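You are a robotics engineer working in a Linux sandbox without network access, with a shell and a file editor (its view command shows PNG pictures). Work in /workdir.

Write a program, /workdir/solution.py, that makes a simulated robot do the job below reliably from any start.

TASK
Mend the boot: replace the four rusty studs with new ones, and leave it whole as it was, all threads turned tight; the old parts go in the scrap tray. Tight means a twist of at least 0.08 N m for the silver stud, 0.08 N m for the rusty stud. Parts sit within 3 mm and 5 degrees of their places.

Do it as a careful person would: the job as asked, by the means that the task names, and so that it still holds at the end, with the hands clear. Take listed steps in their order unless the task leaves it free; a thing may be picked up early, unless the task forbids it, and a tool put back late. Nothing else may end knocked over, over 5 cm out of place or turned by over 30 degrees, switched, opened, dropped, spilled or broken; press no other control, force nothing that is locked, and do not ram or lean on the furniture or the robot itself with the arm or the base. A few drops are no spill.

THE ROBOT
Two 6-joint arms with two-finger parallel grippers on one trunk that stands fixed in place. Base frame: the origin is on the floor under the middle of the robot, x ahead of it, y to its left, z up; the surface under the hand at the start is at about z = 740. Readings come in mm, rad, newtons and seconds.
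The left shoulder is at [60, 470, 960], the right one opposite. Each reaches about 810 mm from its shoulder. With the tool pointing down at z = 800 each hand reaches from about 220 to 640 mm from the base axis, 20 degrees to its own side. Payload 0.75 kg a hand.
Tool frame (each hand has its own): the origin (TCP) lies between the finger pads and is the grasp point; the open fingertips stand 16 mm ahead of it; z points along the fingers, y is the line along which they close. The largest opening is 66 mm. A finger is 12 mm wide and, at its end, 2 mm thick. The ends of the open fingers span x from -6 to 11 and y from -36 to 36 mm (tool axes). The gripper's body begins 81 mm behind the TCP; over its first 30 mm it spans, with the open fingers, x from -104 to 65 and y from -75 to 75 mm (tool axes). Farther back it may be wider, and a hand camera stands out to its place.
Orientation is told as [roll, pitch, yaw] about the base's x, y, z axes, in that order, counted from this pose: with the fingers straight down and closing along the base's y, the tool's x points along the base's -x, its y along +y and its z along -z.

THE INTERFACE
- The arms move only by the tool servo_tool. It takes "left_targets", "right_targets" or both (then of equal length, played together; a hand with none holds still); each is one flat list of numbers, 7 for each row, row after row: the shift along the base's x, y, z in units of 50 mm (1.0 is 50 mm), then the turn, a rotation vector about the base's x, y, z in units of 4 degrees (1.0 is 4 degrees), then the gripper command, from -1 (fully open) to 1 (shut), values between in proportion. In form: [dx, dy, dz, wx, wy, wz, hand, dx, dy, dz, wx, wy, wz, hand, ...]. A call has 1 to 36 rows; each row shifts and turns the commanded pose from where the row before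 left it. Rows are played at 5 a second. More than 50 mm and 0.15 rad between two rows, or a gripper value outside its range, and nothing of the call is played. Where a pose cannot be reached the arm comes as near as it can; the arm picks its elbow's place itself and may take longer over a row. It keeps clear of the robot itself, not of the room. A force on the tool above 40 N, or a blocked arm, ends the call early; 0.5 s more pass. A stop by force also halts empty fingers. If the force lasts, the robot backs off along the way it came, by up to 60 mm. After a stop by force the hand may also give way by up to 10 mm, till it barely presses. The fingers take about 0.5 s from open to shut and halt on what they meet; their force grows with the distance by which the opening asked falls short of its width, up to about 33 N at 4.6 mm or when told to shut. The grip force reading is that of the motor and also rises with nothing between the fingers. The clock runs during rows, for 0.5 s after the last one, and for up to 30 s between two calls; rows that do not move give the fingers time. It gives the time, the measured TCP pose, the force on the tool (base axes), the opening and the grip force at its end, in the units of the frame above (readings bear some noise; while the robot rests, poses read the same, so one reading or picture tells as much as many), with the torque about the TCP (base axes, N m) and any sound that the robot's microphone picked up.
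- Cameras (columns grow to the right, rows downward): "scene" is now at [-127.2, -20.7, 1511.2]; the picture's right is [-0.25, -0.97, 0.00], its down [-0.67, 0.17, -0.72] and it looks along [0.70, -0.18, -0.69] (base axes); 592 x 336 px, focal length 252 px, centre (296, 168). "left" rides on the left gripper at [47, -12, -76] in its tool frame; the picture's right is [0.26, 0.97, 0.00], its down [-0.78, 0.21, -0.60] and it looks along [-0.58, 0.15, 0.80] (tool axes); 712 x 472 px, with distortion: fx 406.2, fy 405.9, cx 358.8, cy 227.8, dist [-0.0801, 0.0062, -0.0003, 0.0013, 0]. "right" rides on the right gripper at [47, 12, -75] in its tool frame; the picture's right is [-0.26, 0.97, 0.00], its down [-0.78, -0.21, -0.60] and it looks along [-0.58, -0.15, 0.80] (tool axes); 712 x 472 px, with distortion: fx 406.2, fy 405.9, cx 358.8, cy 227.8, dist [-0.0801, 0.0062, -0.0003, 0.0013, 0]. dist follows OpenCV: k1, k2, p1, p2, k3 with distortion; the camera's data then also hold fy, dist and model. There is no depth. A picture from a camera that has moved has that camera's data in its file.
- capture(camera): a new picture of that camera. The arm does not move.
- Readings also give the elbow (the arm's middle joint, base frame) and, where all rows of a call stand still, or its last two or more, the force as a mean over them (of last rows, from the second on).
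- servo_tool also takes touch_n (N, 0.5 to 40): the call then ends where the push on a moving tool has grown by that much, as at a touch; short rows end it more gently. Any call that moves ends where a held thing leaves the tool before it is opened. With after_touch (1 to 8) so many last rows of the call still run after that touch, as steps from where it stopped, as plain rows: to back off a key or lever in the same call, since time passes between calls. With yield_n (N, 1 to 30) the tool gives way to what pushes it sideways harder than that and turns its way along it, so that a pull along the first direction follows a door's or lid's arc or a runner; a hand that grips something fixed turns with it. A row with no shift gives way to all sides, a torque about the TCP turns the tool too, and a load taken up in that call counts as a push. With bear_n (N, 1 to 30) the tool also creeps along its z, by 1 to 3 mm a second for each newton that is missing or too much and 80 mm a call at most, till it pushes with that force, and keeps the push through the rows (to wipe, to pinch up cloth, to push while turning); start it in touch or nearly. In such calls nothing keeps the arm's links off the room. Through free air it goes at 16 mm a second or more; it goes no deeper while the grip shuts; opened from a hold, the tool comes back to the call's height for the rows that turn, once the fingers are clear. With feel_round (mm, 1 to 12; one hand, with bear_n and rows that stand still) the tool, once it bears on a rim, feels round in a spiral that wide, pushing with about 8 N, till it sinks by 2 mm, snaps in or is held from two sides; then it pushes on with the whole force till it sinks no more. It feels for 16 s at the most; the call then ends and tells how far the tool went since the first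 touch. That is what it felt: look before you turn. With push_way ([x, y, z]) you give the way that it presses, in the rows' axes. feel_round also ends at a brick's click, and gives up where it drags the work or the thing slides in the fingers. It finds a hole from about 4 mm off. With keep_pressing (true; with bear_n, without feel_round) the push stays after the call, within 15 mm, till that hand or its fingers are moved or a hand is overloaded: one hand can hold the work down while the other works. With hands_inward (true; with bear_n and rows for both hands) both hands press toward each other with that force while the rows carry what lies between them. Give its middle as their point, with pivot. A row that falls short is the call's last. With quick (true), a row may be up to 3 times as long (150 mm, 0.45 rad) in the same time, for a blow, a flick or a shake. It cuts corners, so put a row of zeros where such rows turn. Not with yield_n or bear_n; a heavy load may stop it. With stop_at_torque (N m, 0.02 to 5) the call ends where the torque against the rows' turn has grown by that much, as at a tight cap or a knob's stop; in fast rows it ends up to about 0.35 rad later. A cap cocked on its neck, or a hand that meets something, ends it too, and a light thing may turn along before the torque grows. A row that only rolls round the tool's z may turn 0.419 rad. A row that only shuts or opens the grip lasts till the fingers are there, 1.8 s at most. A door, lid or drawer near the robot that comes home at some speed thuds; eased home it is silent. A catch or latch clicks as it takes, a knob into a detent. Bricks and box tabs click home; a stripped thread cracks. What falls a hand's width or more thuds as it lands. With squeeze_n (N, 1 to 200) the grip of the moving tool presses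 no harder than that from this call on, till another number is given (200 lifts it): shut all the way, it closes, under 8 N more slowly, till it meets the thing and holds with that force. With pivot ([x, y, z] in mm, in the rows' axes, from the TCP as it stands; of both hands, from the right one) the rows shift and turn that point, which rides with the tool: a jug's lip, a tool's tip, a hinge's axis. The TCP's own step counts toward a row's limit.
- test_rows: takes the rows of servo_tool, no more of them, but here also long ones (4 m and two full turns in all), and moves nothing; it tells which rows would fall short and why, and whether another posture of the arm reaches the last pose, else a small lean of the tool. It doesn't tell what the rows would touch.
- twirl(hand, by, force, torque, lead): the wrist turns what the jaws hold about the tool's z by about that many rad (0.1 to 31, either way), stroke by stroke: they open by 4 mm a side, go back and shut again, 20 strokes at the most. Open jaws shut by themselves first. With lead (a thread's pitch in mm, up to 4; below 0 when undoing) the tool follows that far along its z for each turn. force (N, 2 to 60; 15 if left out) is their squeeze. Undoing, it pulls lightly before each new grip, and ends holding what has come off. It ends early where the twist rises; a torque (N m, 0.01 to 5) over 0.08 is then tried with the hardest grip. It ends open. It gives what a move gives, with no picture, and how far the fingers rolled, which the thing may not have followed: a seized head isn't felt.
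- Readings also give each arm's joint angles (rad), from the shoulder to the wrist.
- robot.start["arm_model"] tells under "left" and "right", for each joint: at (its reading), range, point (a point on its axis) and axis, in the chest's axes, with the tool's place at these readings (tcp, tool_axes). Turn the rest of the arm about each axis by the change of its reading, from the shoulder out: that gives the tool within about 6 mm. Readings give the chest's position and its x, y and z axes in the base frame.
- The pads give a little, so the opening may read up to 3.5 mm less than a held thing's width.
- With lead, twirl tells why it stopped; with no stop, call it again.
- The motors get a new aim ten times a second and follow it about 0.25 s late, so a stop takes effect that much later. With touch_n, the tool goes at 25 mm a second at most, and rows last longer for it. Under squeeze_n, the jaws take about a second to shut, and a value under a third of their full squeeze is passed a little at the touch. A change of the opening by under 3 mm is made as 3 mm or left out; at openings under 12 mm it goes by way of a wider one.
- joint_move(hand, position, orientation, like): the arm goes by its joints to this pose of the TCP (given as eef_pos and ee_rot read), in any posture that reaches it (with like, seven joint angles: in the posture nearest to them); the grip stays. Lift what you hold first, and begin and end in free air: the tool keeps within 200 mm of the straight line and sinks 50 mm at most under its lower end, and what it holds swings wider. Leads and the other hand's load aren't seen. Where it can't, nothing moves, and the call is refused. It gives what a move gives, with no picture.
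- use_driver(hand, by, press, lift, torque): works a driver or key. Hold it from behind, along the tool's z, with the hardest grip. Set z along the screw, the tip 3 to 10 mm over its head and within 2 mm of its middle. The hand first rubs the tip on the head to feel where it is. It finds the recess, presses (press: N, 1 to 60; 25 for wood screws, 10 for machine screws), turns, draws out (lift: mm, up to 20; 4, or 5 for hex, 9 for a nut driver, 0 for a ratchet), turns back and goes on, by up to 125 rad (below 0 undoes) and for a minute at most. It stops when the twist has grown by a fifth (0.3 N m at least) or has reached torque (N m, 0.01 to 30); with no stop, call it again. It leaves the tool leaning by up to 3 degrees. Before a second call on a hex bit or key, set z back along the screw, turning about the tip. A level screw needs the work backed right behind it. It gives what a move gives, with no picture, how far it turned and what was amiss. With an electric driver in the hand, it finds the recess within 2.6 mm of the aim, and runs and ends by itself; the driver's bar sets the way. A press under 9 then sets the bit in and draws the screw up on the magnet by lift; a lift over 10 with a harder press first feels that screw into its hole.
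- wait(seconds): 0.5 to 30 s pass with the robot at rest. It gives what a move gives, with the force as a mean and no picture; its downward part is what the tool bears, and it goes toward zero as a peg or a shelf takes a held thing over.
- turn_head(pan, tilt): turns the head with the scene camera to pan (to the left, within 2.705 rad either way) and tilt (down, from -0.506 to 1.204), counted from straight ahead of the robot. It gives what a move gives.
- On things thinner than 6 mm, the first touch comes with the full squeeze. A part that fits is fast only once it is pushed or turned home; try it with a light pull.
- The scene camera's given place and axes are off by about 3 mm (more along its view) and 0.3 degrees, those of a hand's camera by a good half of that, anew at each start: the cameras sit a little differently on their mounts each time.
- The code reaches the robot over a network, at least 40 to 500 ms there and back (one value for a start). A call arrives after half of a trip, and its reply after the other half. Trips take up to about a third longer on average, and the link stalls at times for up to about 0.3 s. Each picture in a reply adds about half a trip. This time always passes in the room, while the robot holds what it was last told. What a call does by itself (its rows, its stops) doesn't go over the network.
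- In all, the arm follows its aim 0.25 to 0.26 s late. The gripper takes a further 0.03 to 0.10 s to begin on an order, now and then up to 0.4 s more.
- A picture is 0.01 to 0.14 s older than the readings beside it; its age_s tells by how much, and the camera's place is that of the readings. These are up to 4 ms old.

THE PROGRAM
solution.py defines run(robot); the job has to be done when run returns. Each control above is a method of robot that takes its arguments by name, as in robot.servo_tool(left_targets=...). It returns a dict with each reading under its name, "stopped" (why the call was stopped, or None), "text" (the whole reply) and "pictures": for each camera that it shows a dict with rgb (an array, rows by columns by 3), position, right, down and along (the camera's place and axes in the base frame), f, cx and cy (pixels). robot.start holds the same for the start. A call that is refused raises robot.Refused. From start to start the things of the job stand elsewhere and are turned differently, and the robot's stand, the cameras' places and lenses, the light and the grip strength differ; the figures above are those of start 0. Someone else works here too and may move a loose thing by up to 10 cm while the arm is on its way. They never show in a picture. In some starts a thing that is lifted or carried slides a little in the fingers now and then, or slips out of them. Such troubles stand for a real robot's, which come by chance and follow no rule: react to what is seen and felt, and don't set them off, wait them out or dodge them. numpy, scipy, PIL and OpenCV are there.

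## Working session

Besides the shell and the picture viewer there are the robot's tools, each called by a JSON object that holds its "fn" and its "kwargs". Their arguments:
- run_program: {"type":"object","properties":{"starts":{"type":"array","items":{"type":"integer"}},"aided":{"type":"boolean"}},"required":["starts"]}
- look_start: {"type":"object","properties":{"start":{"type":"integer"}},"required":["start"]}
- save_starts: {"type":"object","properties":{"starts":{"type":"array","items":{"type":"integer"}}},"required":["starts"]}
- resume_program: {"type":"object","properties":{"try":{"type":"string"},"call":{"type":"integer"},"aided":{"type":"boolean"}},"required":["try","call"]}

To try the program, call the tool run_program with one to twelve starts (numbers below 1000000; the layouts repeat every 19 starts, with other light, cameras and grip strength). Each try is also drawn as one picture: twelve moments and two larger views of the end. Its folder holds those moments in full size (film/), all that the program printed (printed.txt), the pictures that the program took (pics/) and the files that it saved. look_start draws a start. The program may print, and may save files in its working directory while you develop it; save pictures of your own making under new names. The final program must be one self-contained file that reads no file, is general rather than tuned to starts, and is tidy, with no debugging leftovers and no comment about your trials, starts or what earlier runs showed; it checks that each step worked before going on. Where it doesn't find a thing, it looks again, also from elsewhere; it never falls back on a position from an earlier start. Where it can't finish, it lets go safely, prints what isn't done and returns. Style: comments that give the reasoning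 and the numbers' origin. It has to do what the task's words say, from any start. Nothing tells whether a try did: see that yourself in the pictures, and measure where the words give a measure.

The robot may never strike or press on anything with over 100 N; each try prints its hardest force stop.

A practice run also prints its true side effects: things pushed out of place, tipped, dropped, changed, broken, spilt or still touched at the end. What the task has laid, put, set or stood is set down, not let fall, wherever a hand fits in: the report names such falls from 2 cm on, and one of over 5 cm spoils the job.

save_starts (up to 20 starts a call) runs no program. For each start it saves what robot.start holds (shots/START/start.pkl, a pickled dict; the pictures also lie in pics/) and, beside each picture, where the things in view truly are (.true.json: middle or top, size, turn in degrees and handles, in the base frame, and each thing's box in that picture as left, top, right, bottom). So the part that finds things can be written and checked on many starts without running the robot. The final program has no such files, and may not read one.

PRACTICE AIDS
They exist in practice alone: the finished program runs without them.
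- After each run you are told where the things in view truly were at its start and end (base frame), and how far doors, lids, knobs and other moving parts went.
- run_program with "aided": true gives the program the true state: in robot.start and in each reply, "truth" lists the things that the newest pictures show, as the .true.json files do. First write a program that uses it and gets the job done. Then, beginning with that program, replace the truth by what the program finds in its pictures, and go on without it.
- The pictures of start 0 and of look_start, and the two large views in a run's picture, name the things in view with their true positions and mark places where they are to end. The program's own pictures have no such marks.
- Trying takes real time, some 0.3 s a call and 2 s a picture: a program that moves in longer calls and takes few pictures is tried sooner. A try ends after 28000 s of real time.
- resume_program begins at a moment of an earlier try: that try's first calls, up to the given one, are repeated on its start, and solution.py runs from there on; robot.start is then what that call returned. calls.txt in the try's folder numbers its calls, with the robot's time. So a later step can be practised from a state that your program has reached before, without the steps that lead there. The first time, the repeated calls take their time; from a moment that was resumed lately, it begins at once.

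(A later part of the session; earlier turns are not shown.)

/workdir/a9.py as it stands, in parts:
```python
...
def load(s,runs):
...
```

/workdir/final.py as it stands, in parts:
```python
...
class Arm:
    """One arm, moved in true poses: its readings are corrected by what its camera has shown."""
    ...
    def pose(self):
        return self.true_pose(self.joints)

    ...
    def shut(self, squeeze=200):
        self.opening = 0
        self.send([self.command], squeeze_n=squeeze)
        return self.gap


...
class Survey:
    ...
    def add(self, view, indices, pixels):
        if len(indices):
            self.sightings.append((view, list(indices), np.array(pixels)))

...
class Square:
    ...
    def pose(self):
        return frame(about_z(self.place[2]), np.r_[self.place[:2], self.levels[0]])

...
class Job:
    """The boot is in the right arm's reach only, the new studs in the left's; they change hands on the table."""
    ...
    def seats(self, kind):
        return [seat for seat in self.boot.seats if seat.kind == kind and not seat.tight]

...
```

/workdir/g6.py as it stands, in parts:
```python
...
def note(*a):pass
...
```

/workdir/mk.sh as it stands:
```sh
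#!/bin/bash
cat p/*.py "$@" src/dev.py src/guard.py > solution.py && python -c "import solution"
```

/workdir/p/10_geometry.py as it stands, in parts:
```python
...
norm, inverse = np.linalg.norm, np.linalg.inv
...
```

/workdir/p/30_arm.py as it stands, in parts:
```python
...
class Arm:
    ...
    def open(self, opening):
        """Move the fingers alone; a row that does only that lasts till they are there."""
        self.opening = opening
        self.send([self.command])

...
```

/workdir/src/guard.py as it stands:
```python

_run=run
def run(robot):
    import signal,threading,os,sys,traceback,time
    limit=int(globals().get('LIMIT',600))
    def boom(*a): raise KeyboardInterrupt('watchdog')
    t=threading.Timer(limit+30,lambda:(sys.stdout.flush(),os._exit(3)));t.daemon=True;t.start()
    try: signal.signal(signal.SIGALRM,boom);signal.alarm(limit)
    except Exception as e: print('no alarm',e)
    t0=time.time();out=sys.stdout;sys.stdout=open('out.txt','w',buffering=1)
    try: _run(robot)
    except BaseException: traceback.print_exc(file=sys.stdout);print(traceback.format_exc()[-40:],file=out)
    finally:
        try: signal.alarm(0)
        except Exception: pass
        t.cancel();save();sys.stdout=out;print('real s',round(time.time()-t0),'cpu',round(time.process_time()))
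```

{"fn": "run_program", "kwargs": {"starts": [1001,1002,1003,1004,1005,1006,1007,1009,1010,1012,1013,1015]}}

```text
start 1001: the program ran to its end; ended at 1698 s after 973 calls; force stops 0; side effects: none; picture: runs/031_start1001/film.png
truly, at the start (base frame, mm): football boot middle [454.0, -190.0, 803.0], turned -164.0 degrees; silver stud middle [465.0, 233.0, 758.0], turned 7.0 degrees; silver stud middle [429.0, -168.0, 871.0], turned -164.0 degrees; silver stud middle [648.0, 249.0, 749.0], turned -84.0 degrees; silver stud middle [566.0, 193.0, 762.0], turned -85.0 degrees; silver stud middle [398.0, -236.0, 871.0], turned -164.0 degrees; rusty stud middle [533.0, -143.0, 871.0], turned -164.0 degrees; rusty stud middle [546.0, -187.0, 871.0], turned -164.0 degrees; rusty stud middle [444.0, -222.0, 871.0], turned -164.0 degrees; rusty stud middle [382.0, -181.0, 871.0], turned -164.0 degrees; scrap top [603.0, 36.0, 744.0], turned -109.0 degrees; scrap tray middle [603.0, 36.0, 755.0], turned -109.0 degrees; green stud block middle [532.0, 217.0, 749.0], turned -85.0 degrees
truly, at the end (base frame, mm): football boot middle [453.0, -194.0, 803.0], turned -165.0 degrees; silver stud middle [381.0, -183.0, 871.0], turned 50.0 degrees; silver stud middle [396.0, -239.0, 871.0], turned -165.0 degrees; rusty stud middle [558.0, 10.0, 754.0], turned 79.0 degrees; rusty stud middle [587.0, 32.0, 753.0], turned -160.0 degrees; rusty stud middle [565.0, 69.0, 754.0], turned -103.0 degrees; rusty stud middle [584.0, 87.0, 754.0], turned -110.0 degrees; scrap top [597.0, 36.0, 744.0], turned -110.0 degrees; green stud block middle [532.0, 217.0, 749.0], turned -85.0 degrees
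New studs tight: 4, not tight: 0; empty seats: 0; rusty studs in the tray: 4, on the boot: 0, elsewhere: 0.

start 1002: the program ran to its end; ended at 1988 s after 1079 calls; force stops 1, the hardest at 40 N; side effects: none; picture: runs/031_start1002/film.png
truly, at the start (base frame, mm): football boot middle [562.0, -241.0, 803.0], turned 123.0 degrees; silver stud middle [658.0, 231.0, 750.0], turned -99.0 degrees; silver stud middle [496.0, 100.0, 749.0], turned 174.0 degrees; silver stud middle [479.0, 255.0, 758.0], turned 86.0 degrees; silver stud middle [624.0, 200.0, 750.0], turned -51.0 degrees; silver stud middle [501.0, -202.0, 871.0], turned 123.0 degrees; rusty stud middle [630.0, -303.0, 871.0], turned 123.0 degrees; rusty stud middle [592.0, -328.0, 871.0], turned 123.0 degrees; scrap top [518.0, -6.0, 744.0], turned -89.0 degrees; scrap tray middle [518.0, -6.0, 755.0], turned -89.0 degrees; green stud block middle [537.0, 209.0, 749.0], turned -96.0 degrees
truly, at the end (base frame, mm): football boot middle [557.0, -240.0, 803.0], turned 123.0 degrees; rusty stud middle [507.0, -11.0, 753.0], turned 0.0 degrees; rusty stud middle [467.0, -29.0, 754.0], turned -19.0 degrees; rusty stud middle [520.0, 18.0, 753.0], turned 49.0 degrees; rusty stud middle [495.0, 12.0, 753.0], turned 146.0 degrees; scrap top [518.0, -2.0, 744.0], turned -90.0 degrees; green stud block middle [537.0, 209.0, 749.0], turned -96.0 degrees
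Looking again: the arm fell short.
Looking again: stopped in row 2 (right hand): the force on the tool passed its limit at 40 N (the readings are from after the stop); the commanded pose is now the measured one.
New studs tight: 4, not tight: 0; empty seats: 0; rusty studs in the tray: 4, on the boot: 0, elsewhere: 0.

start 1003: the program ran to its end; ended at 2152 s after 1196 calls; force stops 0; side effects: none; picture: runs/031_start1003/film.png
truly, at the start (base frame, mm): football boot middle [588.0, -245.0, 803.0], turned 168.0 degrees; silver stud middle [632.0, 264.0, 750.0], turned -98.0 degrees; silver stud middle [577.0, -214.0, 871.0], turned 168.0 degrees; silver stud middle [507.0, 103.0, 750.0], turned 106.0 degrees; silver stud middle [544.0, 275.0, 758.0], turned 91.0 degrees; silver stud middle [518.0, -260.0, 871.0], turned 168.0 degrees; rusty stud middle [680.0, -240.0, 871.0], turned 168.0 degrees; rusty stud middle [671.0, -285.0, 871.0], turned 168.0 degrees; rusty stud middle [565.0, -269.0, 871.0], turned 168.0 degrees; rusty stud middle [529.0, -203.0, 871.0], turned 168.0 degrees; scrap top [470.0, 15.0, 744.0], turned -62.0 degrees; scrap tray middle [470.0, 15.0, 755.0], turned -62.0 degrees; green stud block middle [539.0, 211.0, 749.0], turned -81.0 degrees
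truly, at the end (base frame, mm): football boot middle [579.0, -268.0, 803.0], turned 156.0 degrees; silver stud middle [574.0, -236.0, 871.0], turned 157.0 degrees; silver stud middle [651.0, -325.0, 871.0], turned -165.0 degrees; rusty stud middle [471.0, 7.0, 753.0], turned 126.0 degrees; rusty stud middle [440.0, 26.0, 753.0], turned 131.0 degrees; rusty stud middle [475.0, 43.0, 753.0], turned 101.0 degrees; rusty stud middle [501.0, 7.0, 753.0], turned -128.0 degrees; scrap top [472.0, 17.0, 744.0], turned -62.0 degrees; green stud block middle [539.0, 211.0, 749.0], turned -81.0 degrees
New studs tight: 4, not tight: 0; empty seats: 0; rusty studs in the tray: 4, on the boot: 0, elsewhere: 0.

start 1004: the program ran to its end; ended at 2514 s after 1401 calls; force stops 0; side effects: none; picture: runs/031_start1004/film.png
truly, at the start (base frame, mm): football boot middle [600.0, -251.0, 803.0], turned -152.0 degrees; silver stud middle [455.0, 105.0, 750.0], turned 120.0 degrees; silver stud middle [448.0, 253.0, 749.0], turned 16.0 degrees; silver stud middle [571.0, -235.0, 871.0], turned -152.0 degrees; silver stud middle [515.0, 103.0, 750.0], turned -112.0 degrees; silver stud middle [555.0, -308.0, 871.0], turned -152.0 degrees; rusty stud middle [668.0, -190.0, 871.0], turned -152.0 degrees; rusty stud middle [690.0, -230.0, 871.0], turned -152.0 degrees; rusty stud middle [597.0, -284.0, 871.0], turned -152.0 degrees; rusty stud middle [528.0, -256.0, 871.0], turned -152.0 degrees; scrap top [571.0, 17.0, 744.0], turned -94.0 degrees; green stud block middle [527.0, 212.0, 749.0], turned -91.0 degrees; scrap tray middle [571.0, 17.0, 755.0], turned -94.0 degrees
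truly, at the end (base frame, mm): football boot middle [605.0, -260.0, 803.0], turned -158.0 degrees; silver stud middle [577.0, -241.0, 871.0], turned -157.0 degrees; rusty stud middle [530.0, -2.0, 753.0], turned -174.0 degrees; rusty stud middle [566.0, -5.0, 754.0], turned -155.0 degrees; rusty stud middle [590.0, -6.0, 753.0], turned -157.0 degrees; rusty stud middle [551.0, 55.0, 753.0], turned 125.0 degrees; scrap top [565.0, 21.0, 744.0], turned -94.0 degrees; green stud block middle [527.0, 212.0, 749.0], turned -91.0 degrees
Looking again: a new stud does not get tight.
New studs tight: 4, not tight: 0; empty seats: 0; rusty studs in the tray: 4, on the boot: 0, elsewhere: 0.

start 1005: the program ran to its end; ended at 2270 s after 1053 calls; force stops 0; side effects: none; picture: runs/031_start1005/film.png
truly, at the start (base frame, mm): football boot middle [580.0, -276.0, 803.0], turned -161.0 degrees; silver stud middle [586.0, 214.0, 758.0], turned 180.0 degrees; silver stud middle [542.0, 224.0, 750.0], turned -142.0 degrees; silver stud middle [583.0, 87.0, 758.0], turned -83.0 degrees; silver stud middle [485.0, 174.0, 758.0], turned 40.0 degrees; scrap top [595.0, -38.0, 744.0], turned -26.0 degrees; green stud block middle [541.0, 149.0, 749.0], turned -89.0 degrees; scrap tray middle [595.0, -38.0, 755.0], turned -26.0 degrees
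truly, at the end (base frame, mm): football boot middle [582.0, -277.0, 803.0], turned -162.0 degrees; silver stud middle [510.0, -270.0, 871.0], turned 31.0 degrees; silver stud middle [556.0, -256.0, 871.0], turned -162.0 degrees; scrap top [596.0, -35.0, 744.0], turned -26.0 degrees
New studs tight: 4, not tight: 0; empty seats: 0; rusty studs in the tray: 4, on the boot: 0, elsewhere: 0.

start 1006: the program ran to its end; ended at 1792 s after 1000 calls; force stops 0; side effects: none; picture: runs/031_start1006/film.png
truly, at the start (base frame, mm): football boot middle [593.0, -303.0, 803.0], turned 136.0 degrees; silver stud middle [615.0, 141.0, 749.0], turned 62.0 degrees; silver stud middle [413.0, 198.0, 749.0], turned 55.0 degrees; silver stud middle [600.0, -271.0, 871.0], turned 136.0 degrees; silver stud middle [642.0, 246.0, 750.0], turned -2.0 degrees; silver stud middle [525.0, -278.0, 871.0], turned 136.0 degrees; rusty stud middle [673.0, -349.0, 871.0], turned 136.0 degrees; rusty stud middle [641.0, -382.0, 871.0], turned 136.0 degrees; rusty stud middle [561.0, -311.0, 871.0], turned 136.0 degrees; rusty stud middle [565.0, -237.0, 871.0], turned 136.0 degrees; scrap top [512.0, -52.0, 744.0], turned -58.0 degrees; scrap tray middle [512.0, -52.0, 755.0], turned -58.0 degrees; green stud block middle [535.0, 160.0, 749.0], turned -90.0 degrees
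truly, at the end (base frame, mm): football boot middle [590.0, -309.0, 803.0], turned 133.0 degrees; silver stud middle [566.0, -241.0, 871.0], turned -30.0 degrees; silver stud middle [558.0, -315.0, 871.0], turned 171.0 degrees; silver stud middle [635.0, -390.0, 871.0], turned -14.0 degrees; silver stud middle [668.0, -358.0, 871.0], turned 76.0 degrees; rusty stud middle [513.0, -63.0, 753.0], turned 100.0 degrees; rusty stud middle [479.0, -48.0, 753.0], turned -85.0 degrees; rusty stud middle [543.0, -58.0, 753.0], turned -177.0 degrees; scrap top [513.0, -49.0, 744.0], turned -59.0 degrees
New studs tight: 4, not tight: 0; empty seats: 0; rusty studs in the tray: 4, on the boot: 0, elsewhere: 0.

start 1007: the program ran to its end; ended at 1872 s after 1055 calls; force stops 0; side effects: none; picture: runs/031_start1007/film.png
truly, at the start (base frame, mm): football boot middle [573.0, -343.0, 803.0], turned -172.0 degrees; silver stud middle [702.0, 125.0, 750.0], turned 106.0 degrees; silver stud middle [522.0, 102.0, 758.0], turned -76.0 degrees; silver stud middle [551.0, -318.0, 871.0], turned -172.0 degrees; silver stud middle [696.0, 189.0, 750.0], turned 131.0 degrees; silver stud middle [511.0, -381.0, 871.0], turned -172.0 degrees; rusty stud middle [658.0, -308.0, 871.0], turned -172.0 degrees; rusty stud middle [664.0, -353.0, 871.0], turned -172.0 degrees; rusty stud middle [559.0, -373.0, 871.0], turned -172.0 degrees; rusty stud middle [503.0, -323.0, 871.0], turned -172.0 degrees; scrap top [595.0, -50.0, 744.0], turned -31.0 degrees; scrap tray middle [595.0, -50.0, 755.0], turned -31.0 degrees; green stud block middle [585.0, 160.0, 749.0], turned -90.0 degrees
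truly, at the end (base frame, mm): football boot middle [573.0, -347.0, 803.0], turned -172.0 degrees; silver stud middle [504.0, -327.0, 871.0], turned -66.0 degrees; silver stud middle [665.0, -358.0, 871.0], turned -17.0 degrees; silver stud middle [559.0, -378.0, 871.0], turned 105.0 degrees; silver stud middle [512.0, -385.0, 871.0], turned -172.0 degrees; scrap top [594.0, -50.0, 744.0], turned -31.0 degrees
New studs tight: 4, not tight: 0; empty seats: 0; rusty studs in the tray: 4, on the boot: 0, elsewhere: 0.

start 1009: the program ran to its end; ended at 1858 s after 947 calls; force stops 0; side effects: none; picture: runs/031_start1009/film.png
truly, at the start (base frame, mm): football boot middle [493.0, -245.0, 803.0], turned -151.0 degrees; silver stud middle [469.0, 101.0, 758.0], turned -170.0 degrees; silver stud middle [456.0, 149.0, 751.0], turned 76.0 degrees; silver stud middle [463.0, -230.0, 871.0], turned -151.0 degrees; silver stud middle [647.0, 200.0, 750.0], turned 123.0 degrees; silver stud middle [523.0, 66.0, 750.0], turned -95.0 degrees; silver stud middle [448.0, -303.0, 871.0], turned -151.0 degrees; rusty stud middle [560.0, -182.0, 871.0], turned -151.0 degrees; rusty stud middle [582.0, -223.0, 871.0], turned -151.0 degrees; rusty stud middle [490.0, -279.0, 871.0], turned -151.0 degrees; rusty stud middle [420.0, -252.0, 871.0], turned -151.0 degrees; scrap top [532.0, -24.0, 744.0], turned -81.0 degrees; scrap tray middle [532.0, -24.0, 755.0], turned -81.0 degrees; green stud block middle [535.0, 160.0, 749.0], turned -90.0 degrees
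truly, at the end (base frame, mm): football boot middle [489.0, -247.0, 803.0], turned -151.0 degrees; silver stud middle [578.0, -223.0, 871.0], turned -119.0 degrees; silver stud middle [417.0, -254.0, 871.0], turned 6.0 degrees; rusty stud middle [543.0, -44.0, 754.0], turned 93.0 degrees; rusty stud middle [526.0, -30.0, 753.0], turned -144.0 degrees; rusty stud middle [553.0, 0.0, 753.0], turned 148.0 degrees; rusty stud middle [573.0, -39.0, 753.0], turned -74.0 degrees; scrap top [535.0, -25.0, 744.0], turned -81.0 degrees
New studs tight: 4, not tight: 0; empty seats: 0; rusty studs in the tray: 4, on the boot: 0, elsewhere: 0.

start 1010: the program ran to its end; ended at 2407 s after 1255 calls; force stops 0; side effects: none; picture: runs/031_start1010/film.png
truly, at the start (base frame, mm): football boot middle [484.0, -104.0, 803.0], turned -146.0 degrees; silver stud middle [601.0, 199.0, 749.0], turned -169.0 degrees; silver stud middle [454.0, -91.0, 871.0], turned -146.0 degrees; silver stud middle [509.0, 221.0, 749.0], turned 125.0 degrees; silver stud middle [445.0, -165.0, 871.0], turned -146.0 degrees; rusty stud middle [546.0, -36.0, 871.0], turned -146.0 degrees; rusty stud middle [571.0, -74.0, 871.0], turned -146.0 degrees; rusty stud middle [485.0, -137.0, 871.0], turned -146.0 degrees; rusty stud middle [413.0, -117.0, 871.0], turned -146.0 degrees; scrap top [605.0, 117.0, 744.0], turned -97.0 degrees; scrap tray middle [605.0, 117.0, 755.0], turned -97.0 degrees; green stud block middle [615.0, 315.0, 749.0], turned -83.0 degrees
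truly, at the end (base frame, mm): football boot middle [504.0, -108.0, 803.0], turned -141.0 degrees; silver stud middle [472.0, -97.0, 871.0], turned -141.0 degrees; silver stud middle [470.0, -172.0, 871.0], turned -141.0 degrees; rusty stud middle [598.0, 129.0, 753.0], turned -60.0 degrees; rusty stud middle [616.0, 97.0, 754.0], turned -139.0 degrees; rusty stud middle [572.0, 99.0, 754.0], turned -99.0 degrees; rusty stud middle [646.0, 136.0, 754.0], turned 77.0 degrees; scrap top [605.0, 118.0, 744.0], turned -97.0 degrees; green stud block middle [615.0, 315.0, 749.0], turned -83.0 degrees
Looking again: the fingers do not get hold of a stud's barrel.
New studs tight: 4, not tight: 0; empty seats: 0; rusty studs in the tray: 4, on the boot: 0, elsewhere: 0.

start 1012: the program ran to its end; ended at 1830 s after 954 calls; force stops 0; side effects: none; picture: runs/031_start1012/film.png
truly, at the start (base frame, mm): football boot middle [466.0, -225.0, 803.0], turned -133.0 degrees; silver stud middle [433.0, -219.0, 871.0], turned -133.0 degrees; silver stud middle [567.0, 136.0, 749.0], turned 175.0 degrees; silver stud middle [441.0, -294.0, 871.0], turned -133.0 degrees; rusty stud middle [510.0, -145.0, 871.0], turned -133.0 degrees; rusty stud middle [543.0, -176.0, 871.0], turned -133.0 degrees; rusty stud middle [474.0, -258.0, 871.0], turned -133.0 degrees; rusty stud middle [399.0, -254.0, 871.0], turned -133.0 degrees; scrap top [538.0, 40.0, 744.0], turned -174.0 degrees; scrap tray middle [538.0, 40.0, 755.0], turned -174.0 degrees
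truly, at the end (base frame, mm): football boot middle [463.0, -226.0, 803.0], turned -132.0 degrees; silver stud middle [397.0, -256.0, 871.0], turned 175.0 degrees; rusty stud middle [504.0, 14.0, 753.0], turned 110.0 degrees; rusty stud middle [531.0, 35.0, 753.0], turned -64.0 degrees; rusty stud middle [518.0, 72.0, 753.0], turned 158.0 degrees; rusty stud middle [565.0, 25.0, 753.0], turned -66.0 degrees; scrap top [538.0, 40.0, 744.0], turned -174.0 degrees
New studs tight: 4, not tight: 0; empty seats: 0; rusty studs in the tray: 4, on the boot: 0, elsewhere: 0.

start 1013: the program ran to its end; ended at 1650 s after 923 calls; force stops 0; side effects: none; picture: runs/031_start1013/film.png
truly, at the start (base frame, mm): football boot middle [494.0, -272.0, 803.0], turned -143.0 degrees; silver stud middle [521.0, 72.0, 749.0], turned -3.0 degrees; silver stud middle [413.0, 175.0, 749.0], turned -119.0 degrees; silver stud middle [463.0, -260.0, 871.0], turned -143.0 degrees; silver stud middle [558.0, 127.0, 762.0], turned -95.0 degrees; silver stud middle [458.0, -335.0, 871.0], turned -143.0 degrees; rusty stud middle [552.0, -201.0, 871.0], turned -143.0 degrees; rusty stud middle [579.0, -237.0, 871.0], turned -143.0 degrees; rusty stud middle [496.0, -305.0, 871.0], turned -143.0 degrees; rusty stud middle [423.0, -289.0, 871.0], turned -143.0 degrees; scrap top [517.0, -6.0, 744.0], turned -90.0 degrees; scrap tray middle [517.0, -6.0, 755.0], turned -90.0 degrees; green stud block middle [528.0, 157.0, 749.0], turned -95.0 degrees
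truly, at the end (base frame, mm): football boot middle [493.0, -272.0, 803.0], turned -143.0 degrees; silver stud middle [423.0, -288.0, 871.0], turned -87.0 degrees; silver stud middle [462.0, -260.0, 871.0], turned -143.0 degrees; silver stud middle [579.0, -237.0, 871.0], turned -179.0 degrees; rusty stud middle [539.0, 7.0, 753.0], turned -61.0 degrees; rusty stud middle [507.0, -7.0, 753.0], turned 132.0 degrees; rusty stud middle [498.0, 36.0, 753.0], turned -37.0 degrees; rusty stud middle [462.0, -22.0, 754.0], turned -98.0 degrees; scrap top [513.0, 0.0, 744.0], turned -90.0 degrees; green stud block middle [529.0, 157.0, 749.0], turned -95.0 degrees
Looking again: the tray has been moved.
New studs tight: 4, not tight: 0; empty seats: 0; rusty studs in the tray: 4, on the boot: 0, elsewhere: 0.

start 1015: the program ran to its end; ended at 1578 s after 878 calls; force stops 1, the hardest at 40 N; side effects: none; picture: runs/031_start1015/film.png
truly, at the start (base frame, mm): football boot middle [474.0, -282.0, 803.0], turned 180.0 degrees; silver stud middle [659.0, 64.0, 749.0], turned 116.0 degrees; silver stud middle [662.0, 165.0, 749.0], turned -95.0 degrees; silver stud middle [457.0, -254.0, 871.0], turned 180.0 degrees; silver stud middle [571.0, 29.0, 750.0], turned 133.0 degrees; silver stud middle [409.0, 112.0, 749.0], turned -139.0 degrees; silver stud middle [408.0, -310.0, 871.0], turned 180.0 degrees; rusty stud middle [564.0, -259.0, 871.0], turned 180.0 degrees; rusty stud middle [563.0, -305.0, 871.0], turned 180.0 degrees; rusty stud middle [456.0, -310.0, 871.0], turned 180.0 degrees; scrap top [571.0, -71.0, 744.0], turned 114.0 degrees; green stud block middle [535.0, 110.0, 749.0], turned -90.0 degrees
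truly, at the end (base frame, mm): football boot middle [472.0, -281.0, 803.0], turned 180.0 degrees; silver stud middle [561.0, -258.0, 871.0], turned 119.0 degrees; silver stud middle [454.0, -309.0, 871.0], turned -93.0 degrees; silver stud middle [406.0, -252.0, 871.0], turned 69.0 degrees; silver stud middle [405.0, -310.0, 871.0], turned 180.0 degrees; scrap top [576.0, -68.0, 744.0], turned 115.0 degrees
Looking again: stopped in row 2 (right hand): the force on the tool passed its limit at 40 N (the readings are from after the stop); the commanded pose is now the measured one.
New studs tight: 4, not tight: 0; empty seats: 0; rusty studs in the tray: 4, on the boot: 0, elsewhere: 0.
```

```bash
cd /workdir; cp final.py final_031.py; cat > ends.py <<'E'
import glob,sys,cv2,numpy as np
T=[]
for d in sorted(glob.glob('runs/%s_*'%sys.argv[1])):
    F=sorted(glob.glob(d+'/pics/*.png'),key=lambda f:int(f.split('/')[-1].split('_')[0]))
    a=cv2.imread(F[-1])[28:428,158:558][::-1,::-1];a=(255*(a/255.)**.7).astype(np.uint8)
    def red(im): r,g=im[...,2].astype(int),im[...,1];return (r>1.5*g+6).sum()
    b=max([cv2.imread(f)[28:428,158:558][::-1,::-1] for f in F[-4:-1]],key=red)
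    t=np.hstack([cv2.resize(a,(300,300),interpolation=cv2.INTER_AREA),np.vstack([cv2.resize(b,(200,200),interpolation=cv2.INTER_AREA),np.zeros((100,200,3),np.uint8)])]);cv2.putText(t,d[14:],(310,250),0,.8,(0,255,255),2);T.append(t)
cv2.imwrite('v/a.png',np.vstack([np.hstack(T[i:i+3]) for i in range(0,12,3)]))
E
python ends.py 031; head -3 runs/031_start1004/calls.txt; ls runs/031_start1004/pics | wc -l
```

```text
1 0.8 s joint_move
2 4.6 s servo_tool
3 4.7 s capture
628
```

View /workdir/v/a.png

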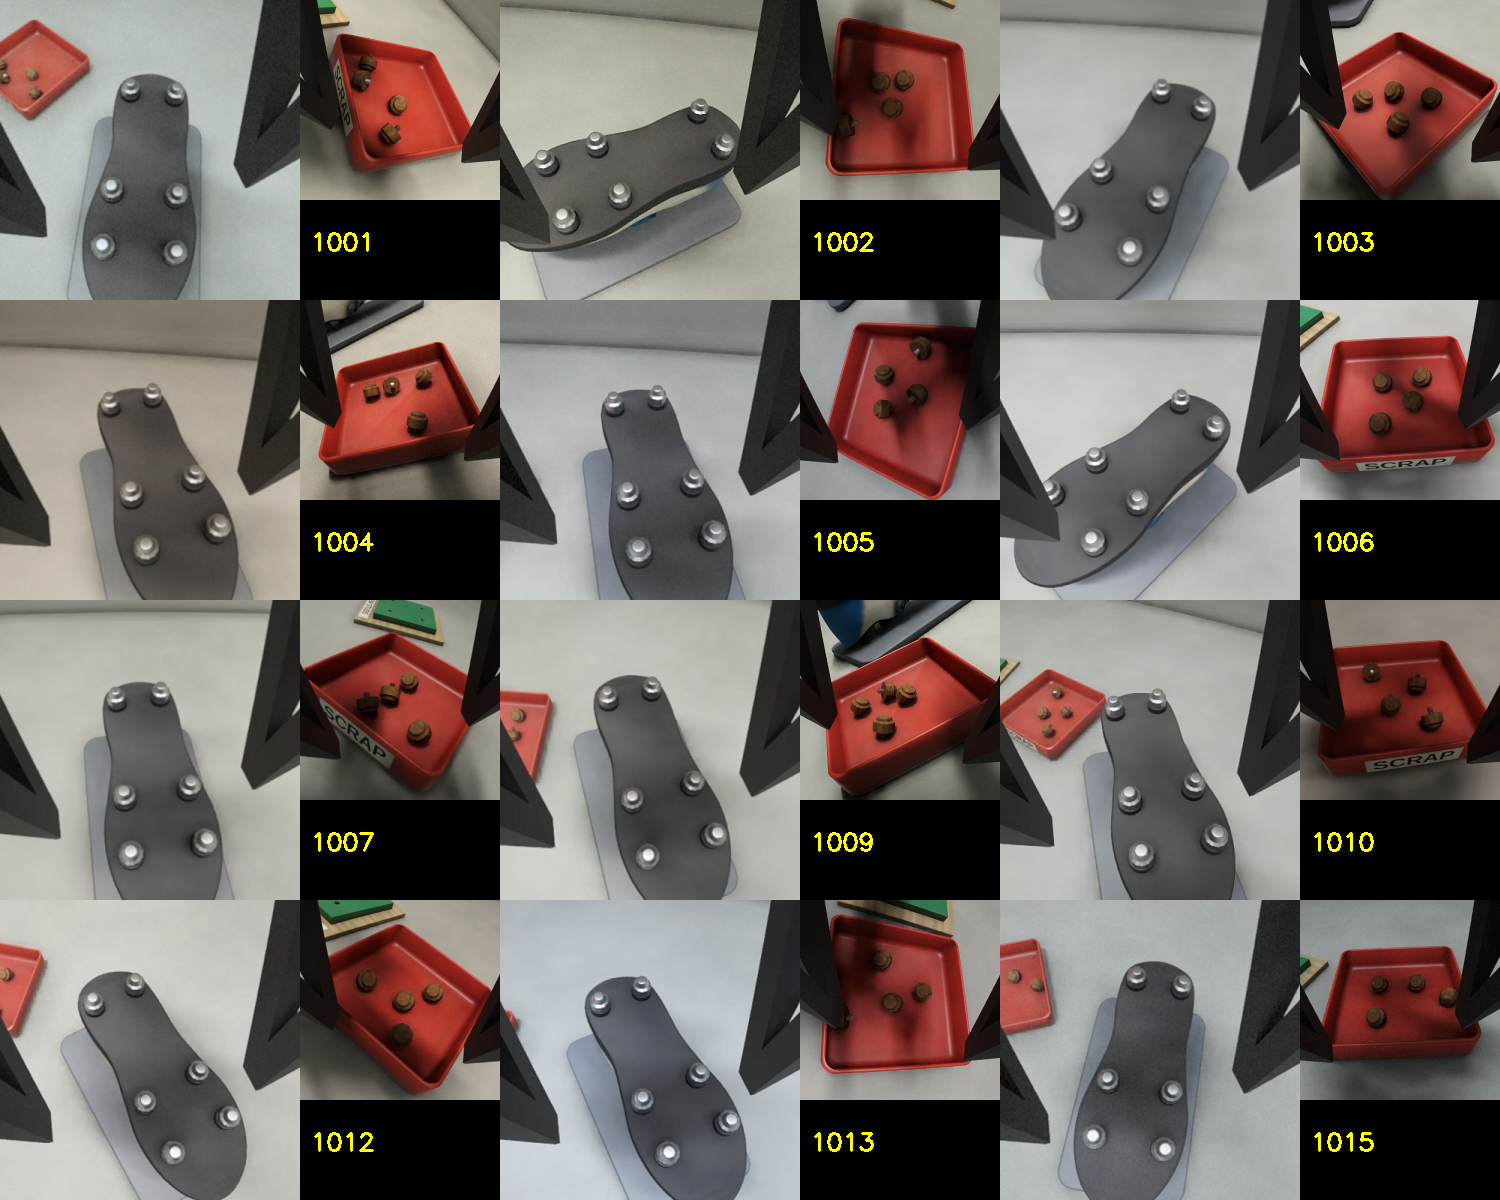

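```bash
cd /workdir && cat > seq.py <<'E'
import glob,sys,json,numpy as np
d='runs/'+sys.argv[1]
F=sorted([f for f in glob.glob(d+'/pics/*.json') if '/000_' not in f and 'true' not in f],key=lambda f:int(f.split('/')[-1].split('_')[0]))
C=[l.split() for l in open(d+'/calls.txt')];N=[int(c[0]) for c in C if c[-1]=='capture'];J=[int(c[0]) for c in C if c[-1]=='joint_move']
out=[];last=None
for f,n in zip(F,N):
    j=json.load(open(f));p=np.array(j['position'])+105*np.array(j['along'])
    if last is not None and np.linalg.norm(p-last)<25: out[-1][2]=n;out[-1][3]+=1
    else: out.append([p.round().tolist(),n,n,1,f.split('/')[-1][:3]])
    last=p
for o in out:
    if o[3]>3: print(o,'jm',[j for j in J if o[1]<j<o[2]])
E
python seq.py 031_start1004; echo; python seq.py 031_start1003;  echo; python seq.py 031_start1010
```

```text
[[698.0, -231.0, 895.0], 53, 194, 29, '065'] jm []
[[696.0, -234.0, 887.0], 287, 425, 33, '329'] jm []
[[697.0, -233.0, 888.0], 437, 488, 13, '488'] jm []
[[698.0, -234.0, 885.0], 500, 528, 7, '553'] jm []
[[700.0, -236.0, 888.0], 550, 570, 6, '605'] jm []
[[684.0, -202.0, 895.0], 585, 694, 27, '641'] jm []
[[679.0, -192.0, 889.0], 788, 930, 33, '850'] jm []
[[601.0, -307.0, 883.0], 961, 1012, 13, '102'] jm []
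[[598.0, -277.0, 882.0], 1109, 1160, 13, '117'] jm []
[[519.0, -268.0, 879.0], 1195, 1223, 7, '126'] jm []
[[516.0, -257.0, 880.0], 1329, 1356, 7, '140'] jm []

[[685.0, -249.0, 886.0], 61, 194, 25, '073'] jm []
[[684.0, -251.0, 895.0], 296, 393, 23, '337'] jm []
[[668.0, -311.0, 890.0], 423, 507, 18, '472'] jm []
[[315.0, -28.0, 789.0], 603, 613, 4, '659'] jm []
[[660.0, -305.0, 893.0], 662, 750, 19, '720'] jm []
[[518.0, -225.0, 881.0], 783, 819, 7, '844'] jm []
[[510.0, -216.0, 882.0], 928, 962, 7, '992'] jm []
[[536.0, -296.0, 879.0], 998, 1022, 7, '106'] jm []
[[533.0, -285.0, 883.0], 1129, 1162, 7, '119'] jm []

[[544.0, -18.0, 896.0], 53, 135, 21, '066'] jm []
[[540.0, -15.0, 882.0], 264, 347, 21, '306'] jm []
[[573.0, -56.0, 901.0], 384, 466, 20, '433'] jm []
[[570.0, -58.0, 880.0], 610, 704, 22, '668'] jm []
[[501.0, -142.0, 876.0], 764, 793, 7, '826'] jm []
[[494.0, -134.0, 879.0], 924, 952, 7, '989'] jm []
[[425.0, -132.0, 876.0], 980, 1011, 7, '104'] jm []
[[418.0, -124.0, 879.0], 1179, 1207, 7, '124'] jm []
```

```bash
cd /workdir && cat > src/e15.py <<'E'
LIMIT=5200
_send=Arm.send;DROPS=set();JOB=[]
_init=Job.__init__
def init2(s,r): _init(s,r);JOB.append(s)
Job.__init__=init2
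def send2(arm,commands,**o):
    J=JOB[0]
    if arm.held and arm is J.right and len(commands)>8 and o.get('quick') and norm((J.boot.homes-arm.shoulder)[:,:2],axis=1).max()<612:
        key=(arm.held.kind,len(J.seats('rusty')))
        if key in (('rusty',3),('rusty',1),('new',2),('new',0)) and key not in DROPS:
            DROPS.add(key);u=np.random.default_rng(STATE['n']).uniform(.15,.6);k=int(len(commands)*(u if key[0]=='rusty' else 1.1-u))
            _send(arm,commands[:k],**o);H,arm.held=arm.held,None;arm.open(22);note('INJECT',key,arm.pose[:3,3]);arm.held=H;arm.shut()
    return _send(arm,commands,**o)
Arm.send=send2
E
./mk.sh src/e15.py
```

```text
(no output)
```

{"fn": "run_program", "kwargs": {"starts": [1003,1004,1010,1023,1008,1011,1015,1017,1019], "aided": true}}

```text
start 1003: the program ran to its end; ended at 2195 s after 1216 calls; force stops 0; side effects: none; picture: runs/032_start1003/film.png
truly, at the start (base frame, mm): football boot middle [588.0, -245.0, 803.0], turned 168.0 degrees; silver stud middle [632.0, 264.0, 750.0], turned -98.0 degrees; silver stud middle [577.0, -214.0, 871.0], turned 168.0 degrees; silver stud middle [507.0, 103.0, 750.0], turned 106.0 degrees; silver stud middle [544.0, 275.0, 758.0], turned 91.0 degrees; silver stud middle [518.0, -260.0, 871.0], turned 168.0 degrees; rusty stud middle [680.0, -240.0, 871.0], turned 168.0 degrees; rusty stud middle [671.0, -285.0, 871.0], turned 168.0 degrees; rusty stud middle [565.0, -269.0, 871.0], turned 168.0 degrees; rusty stud middle [529.0, -203.0, 871.0], turned 168.0 degrees; scrap top [470.0, 15.0, 744.0], turned -62.0 degrees; scrap tray middle [470.0, 15.0, 755.0], turned -62.0 degrees; green stud block middle [539.0, 211.0, 749.0], turned -81.0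 degrees
truly, at the end (base frame, mm): football boot middle [588.0, -257.0, 803.0], turned 165.0 degrees; silver stud middle [563.0, -279.0, 871.0], turned 173.0 degrees; silver stud middle [578.0, -225.0, 871.0], turned 166.0 degrees; rusty stud middle [465.0, 5.0, 753.0], turned 118.0 degrees; rusty stud middle [435.0, 20.0, 753.0], turned -144.0 degrees; rusty stud middle [494.0, -3.0, 753.0], turned 90.0 degrees; rusty stud middle [473.0, 40.0, 753.0], turned -81.0 degrees; scrap top [470.0, 12.0, 744.0], turned -62.0 degrees; green stud block middle [539.0, 211.0, 749.0], turned -81.0 degrees
real s 2985 cpu 91

start 1004: the program ran to its end; ended at 2281 s after 1279 calls; force stops 1, the hardest at 40 N; side effects: none; picture: runs/032_start1004/film.png
truly, at the start (base frame, mm): football boot middle [600.0, -251.0, 803.0], turned -152.0 degrees; silver stud middle [455.0, 105.0, 750.0], turned 120.0 degrees; silver stud middle [448.0, 253.0, 749.0], turned 16.0 degrees; silver stud middle [571.0, -235.0, 871.0], turned -152.0 degrees; silver stud middle [515.0, 103.0, 750.0], turned -112.0 degrees; silver stud middle [555.0, -308.0, 871.0], turned -152.0 degrees; rusty stud middle [668.0, -190.0, 871.0], turned -152.0 degrees; rusty stud middle [690.0, -230.0, 871.0], turned -152.0 degrees; rusty stud middle [597.0, -284.0, 871.0], turned -152.0 degrees; rusty stud middle [528.0, -256.0, 871.0], turned -152.0 degrees; scrap top [571.0, 17.0, 744.0], turned -94.0 degrees; green stud block middle [527.0, 212.0, 749.0], turned -91.0 degrees; scrap tray middle [571.0, 17.0, 755.0], turned -94.0 degrees
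truly, at the end (base frame, mm): football boot middle [601.0, -260.0, 803.0], turned -157.0 degrees; silver stud middle [574.0, -241.0, 871.0], turned -157.0 degrees; rusty stud middle [542.0, 65.0, 754.0], turned -169.0 degrees; rusty stud middle [566.0, -9.0, 754.0], turned -164.0 degrees; rusty stud middle [537.0, 1.0, 753.0], turned -81.0 degrees; rusty stud middle [546.0, 29.0, 753.0], turned -15.0 degrees; scrap top [567.0, 21.0, 744.0], turned -95.0 degrees; green stud block middle [527.0, 212.0, 749.0], turned -91.0 degrees
real s 2657 cpu 103

start 1010: the program ran to its end; ended at 2295 s after 1202 calls; force stops 0; side effects: none; picture: runs/032_start1010/film.png
truly, at the start (base frame, mm): football boot middle [484.0, -104.0, 803.0], turned -146.0 degrees; silver stud middle [601.0, 199.0, 749.0], turned -169.0 degrees; silver stud middle [454.0, -91.0, 871.0], turned -146.0 degrees; silver stud middle [509.0, 221.0, 749.0], turned 125.0 degrees; silver stud middle [445.0, -165.0, 871.0], turned -146.0 degrees; rusty stud middle [546.0, -36.0, 871.0], turned -146.0 degrees; rusty stud middle [571.0, -74.0, 871.0], turned -146.0 degrees; rusty stud middle [485.0, -137.0, 871.0], turned -146.0 degrees; rusty stud middle [413.0, -117.0, 871.0], turned -146.0 degrees; scrap top [605.0, 117.0, 744.0], turned -97.0 degrees; scrap tray middle [605.0, 117.0, 755.0], turned -97.0 degrees; green stud block middle [615.0, 315.0, 749.0], turned -83.0 degrees
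truly, at the end (base frame, mm): football boot middle [488.0, -107.0, 803.0], turned -150.0 degrees; silver stud middle [416.0, -115.0, 871.0], turned -100.0 degrees; silver stud middle [445.0, -165.0, 871.0], turned -150.0 degrees; rusty stud middle [595.0, 125.0, 753.0], turned -95.0 degrees; rusty stud middle [580.0, 97.0, 753.0], turned -51.0 degrees; rusty stud middle [616.0, 93.0, 754.0], turned -105.0 degrees; rusty stud middle [620.0, 134.0, 754.0], turned -82.0 degrees; scrap top [606.0, 114.0, 744.0], turned -96.0 degrees; green stud block middle [615.0, 315.0, 749.0], turned -83.0 degrees
real s 2764 cpu 124

start 1023: the program ran to its end; ended at 2529 s after 1284 calls; force stops 1, the hardest at 40 N; side effects: none; picture: runs/032_start1023/film.png
truly, at the start (base frame, mm): football boot middle [600.0, -252.0, 803.0], turned -152.0 degrees; silver stud middle [455.0, 105.0, 750.0], turned 120.0 degrees; silver stud middle [448.0, 253.0, 749.0], turned 16.0 degrees; silver stud middle [571.0, -235.0, 871.0], turned -152.0 degrees; silver stud middle [515.0, 103.0, 750.0], turned -112.0 degrees; silver stud middle [555.0, -308.0, 871.0], turned -152.0 degrees; rusty stud middle [668.0, -190.0, 871.0], turned -152.0 degrees; rusty stud middle [690.0, -231.0, 871.0], turned -152.0 degrees; rusty stud middle [597.0, -285.0, 871.0], turned -152.0 degrees; rusty stud middle [528.0, -257.0, 871.0], turned -152.0 degrees; scrap top [571.0, 16.0, 744.0], turned -94.0 degrees; scrap tray middle [571.0, 16.0, 755.0], turned -94.0 degrees; green stud block middle [527.0, 212.0, 749.0], turned -91.0 degrees
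truly, at the end (base frame, mm): football boot middle [599.0, -259.0, 803.0], turned -157.0 degrees; silver stud middle [572.0, -240.0, 871.0], turned -157.0 degrees; rusty stud middle [556.0, -30.0, 754.0], turned -80.0 degrees; rusty stud middle [566.0, -12.0, 753.0], turned 73.0 degrees; rusty stud middle [601.0, -3.0, 753.0], turned -155.0 degrees; rusty stud middle [558.0, 50.0, 753.0], turned 123.0 degrees; scrap top [568.0, 16.0, 744.0], turned -94.0 degrees; green stud block middle [527.0, 212.0, 749.0], turned -91.0 degrees
real s 3246 cpu 99

start 1008: the program ran to its end; ended at 1980 s after 1138 calls; force stops 0; side effects: none; picture: runs/032_start1008/film.png
truly, at the start (base frame, mm): football boot middle [505.0, -266.0, 803.0], turned -174.0 degrees; silver stud middle [502.0, 97.0, 758.0], turned -85.0 degrees; silver stud middle [651.0, 152.0, 749.0], turned -73.0 degrees; silver stud middle [443.0, -302.0, 871.0], turned -174.0 degrees; rusty stud middle [591.0, -233.0, 871.0], turned -174.0 degrees; rusty stud middle [597.0, -279.0, 871.0], turned -174.0 degrees; rusty stud middle [491.0, -296.0, 871.0], turned -174.0 degrees; rusty stud middle [436.0, -245.0, 871.0], turned -174.0 degrees; scrap top [527.0, -72.0, 744.0], turned 17.0 degrees; scrap tray middle [527.0, -72.0, 755.0], turned 17.0 degrees; green stud block middle [535.0, 160.0, 749.0], turned -90.0 degrees
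truly, at the end (base frame, mm): football boot middle [503.0, -268.0, 803.0], turned -174.0 degrees; silver stud middle [590.0, -236.0, 871.0], turned 90.0 degrees; silver stud middle [434.0, -246.0, 871.0], turned -83.0 degrees; silver stud middle [441.0, -304.0, 871.0], turned -174.0 degrees; scrap top [527.0, -71.0, 744.0], turned 17.0 degrees
real s 2376 cpu 143

start 1011: the program ran to its end; ended at 2876 s after 1477 calls; force stops 2, the hardest at 40 N; side effects: wj worn0 was dropped, not set down; wj stud3 does not stay where it was left; picture: runs/032_start1011/film.png
truly, at the start (base frame, mm): football boot middle [525.0, -294.0, 803.0], turned -177.0 degrees; silver stud middle [610.0, 272.0, 750.0], turned -163.0 degrees; silver stud middle [505.0, 185.0, 750.0], turned 162.0 degrees; silver stud middle [506.0, -268.0, 871.0], turned -177.0 degrees; silver stud middle [520.0, 135.0, 758.0], turned -19.0 degrees; silver stud middle [688.0, 137.0, 749.0], turned -83.0 degrees; silver stud middle [461.0, -327.0, 871.0], turned -177.0 degrees; rusty stud middle [613.0, -266.0, 871.0], turned -177.0 degrees; rusty stud middle [616.0, -312.0, 871.0], turned -177.0 degrees; rusty stud middle [509.0, -323.0, 871.0], turned -177.0 degrees; rusty stud middle [457.0, -269.0, 871.0], turned -177.0 degrees; scrap top [619.0, -75.0, 744.0], turned 6.0 degrees; green stud block middle [585.0, 160.0, 749.0], turned -90.0 degrees; scrap tray middle [619.0, -75.0, 755.0], turned 6.0 degrees
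truly, at the end (base frame, mm): football boot middle [523.0, -295.0, 803.0], turned -177.0 degrees; silver stud middle [507.0, -324.0, 871.0], turned 143.0 degrees; silver stud middle [504.0, -268.0, 871.0], turned -177.0 degrees; silver stud middle [459.0, -327.0, 871.0], turned -177.0 degrees; scrap top [621.0, -74.0, 744.0], turned 6.0 degrees
real s 3423 cpu 322

start 1015: the program ran to its end; ended at 3270 s after 1723 calls; force stops 1, the hardest at 40 N; side effects: wj worn0 was dropped, not set down; picture: runs/032_start1015/film.png
truly, at the start (base frame, mm): football boot middle [474.0, -282.0, 803.0], turned 180.0 degrees; silver stud middle [659.0, 64.0, 749.0], turned 116.0 degrees; silver stud middle [662.0, 165.0, 749.0], turned -95.0 degrees; silver stud middle [457.0, -254.0, 871.0], turned 180.0 degrees; silver stud middle [571.0, 29.0, 750.0], turned 133.0 degrees; silver stud middle [409.0, 112.0, 749.0], turned -139.0 degrees; silver stud middle [408.0, -310.0, 871.0], turned 180.0 degrees; rusty stud middle [564.0, -259.0, 871.0], turned 180.0 degrees; rusty stud middle [563.0, -305.0, 871.0], turned 180.0 degrees; rusty stud middle [456.0, -310.0, 871.0], turned 180.0 degrees; scrap top [571.0, -71.0, 744.0], turned 114.0 degrees; green stud block middle [535.0, 110.0, 749.0], turned -90.0 degrees
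truly, at the end (base frame, mm): football boot middle [473.0, -281.0, 803.0], turned 180.0 degrees; silver stud middle [455.0, -253.0, 871.0], turned 180.0 degrees; silver stud middle [455.0, -309.0, 871.0], turned 59.0 degrees; silver stud middle [407.0, -309.0, 871.0], turned 180.0 degrees; scrap top [567.0, -72.0, 744.0], turned 114.0 degrees
real s 3463 cpu 475

start 1017: the program ran to its end; ended at 1232 s after 857 calls; force stops 2, the hardest at 40 N; side effects: none; picture: runs/032_start1017/film.png
truly, at the start (base frame, mm): football boot middle [355.0, -230.0, 803.0], turned 173.0 degrees; silver stud middle [586.0, 218.0, 758.0], turned -42.0 degrees; silver stud middle [477.0, 198.0, 758.0], turned -21.0 degrees; silver stud middle [341.0, -200.0, 871.0], turned 173.0 degrees; silver stud middle [612.0, 163.0, 757.0], turned 170.0 degrees; silver stud middle [589.0, 92.0, 758.0], turned 59.0 degrees; rusty stud middle [441.0, -263.0, 871.0], turned 173.0 degrees; rusty stud middle [334.0, -256.0, 871.0], turned 173.0 degrees; scrap top [554.0, -53.0, 744.0], turned 85.0 degrees; scrap tray middle [554.0, -53.0, 755.0], turned 85.0 degrees; green stud block middle [549.0, 152.0, 749.0], turned -87.0 degrees
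truly, at the end (base frame, mm): football boot middle [363.0, -234.0, 803.0], turned 171.0 degrees; silver stud middle [756.0, 384.0, 749.0], turned 76.0 degrees; scrap top [555.0, -53.0, 744.0], turned 85.0 degrees
real s 1271 cpu 82

start 1019: the program ran to its end; ended at 1846 s after 1024 calls; force stops 0; side effects: wj worn3 was dropped, not set down; picture: runs/032_start1019/film.png
truly, at the start (base frame, mm): football boot middle [486.0, -314.0, 803.0], turned -171.0 degrees; silver stud middle [572.0, 36.0, 749.0], turned -143.0 degrees; silver stud middle [560.0, 222.0, 749.0], turned -153.0 degrees; silver stud middle [464.0, -289.0, 871.0], turned -171.0 degrees; silver stud middle [679.0, 94.0, 750.0], turned -110.0 degrees; silver stud middle [647.0, 161.0, 757.0], turned -75.0 degrees; silver stud middle [425.0, -352.0, 871.0], turned -171.0 degrees; rusty stud middle [571.0, -278.0, 871.0], turned -171.0 degrees; rusty stud middle [577.0, -323.0, 871.0], turned -171.0 degrees; rusty stud middle [472.0, -344.0, 871.0], turned -171.0 degrees; rusty stud middle [416.0, -295.0, 871.0], turned -171.0 degrees; scrap top [531.0, -92.0, 744.0], turned 42.0 degrees; scrap tray middle [531.0, -92.0, 755.0], turned 42.0 degrees; green stud block middle [585.0, 110.0, 749.0], turned -90.0 degrees
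truly, at the end (base frame, mm): football boot middle [493.0, -313.0, 803.0], turned -172.0 degrees; silver stud middle [423.0, -294.0, 871.0], turned 2.0 degrees; silver stud middle [431.0, -351.0, 871.0], turned -172.0 degrees; rusty stud middle [533.0, -88.0, 754.0], turned -153.0 degrees; rusty stud middle [487.0, -75.0, 754.0], turned -108.0 degrees; rusty stud middle [505.0, -98.0, 753.0], turned -122.0 degrees; rusty stud middle [541.0, -50.0, 753.0], turned -116.0 degrees; scrap top [537.0, -79.0, 744.0], turned 43.0 degrees
real s 1988 cpu 120
```

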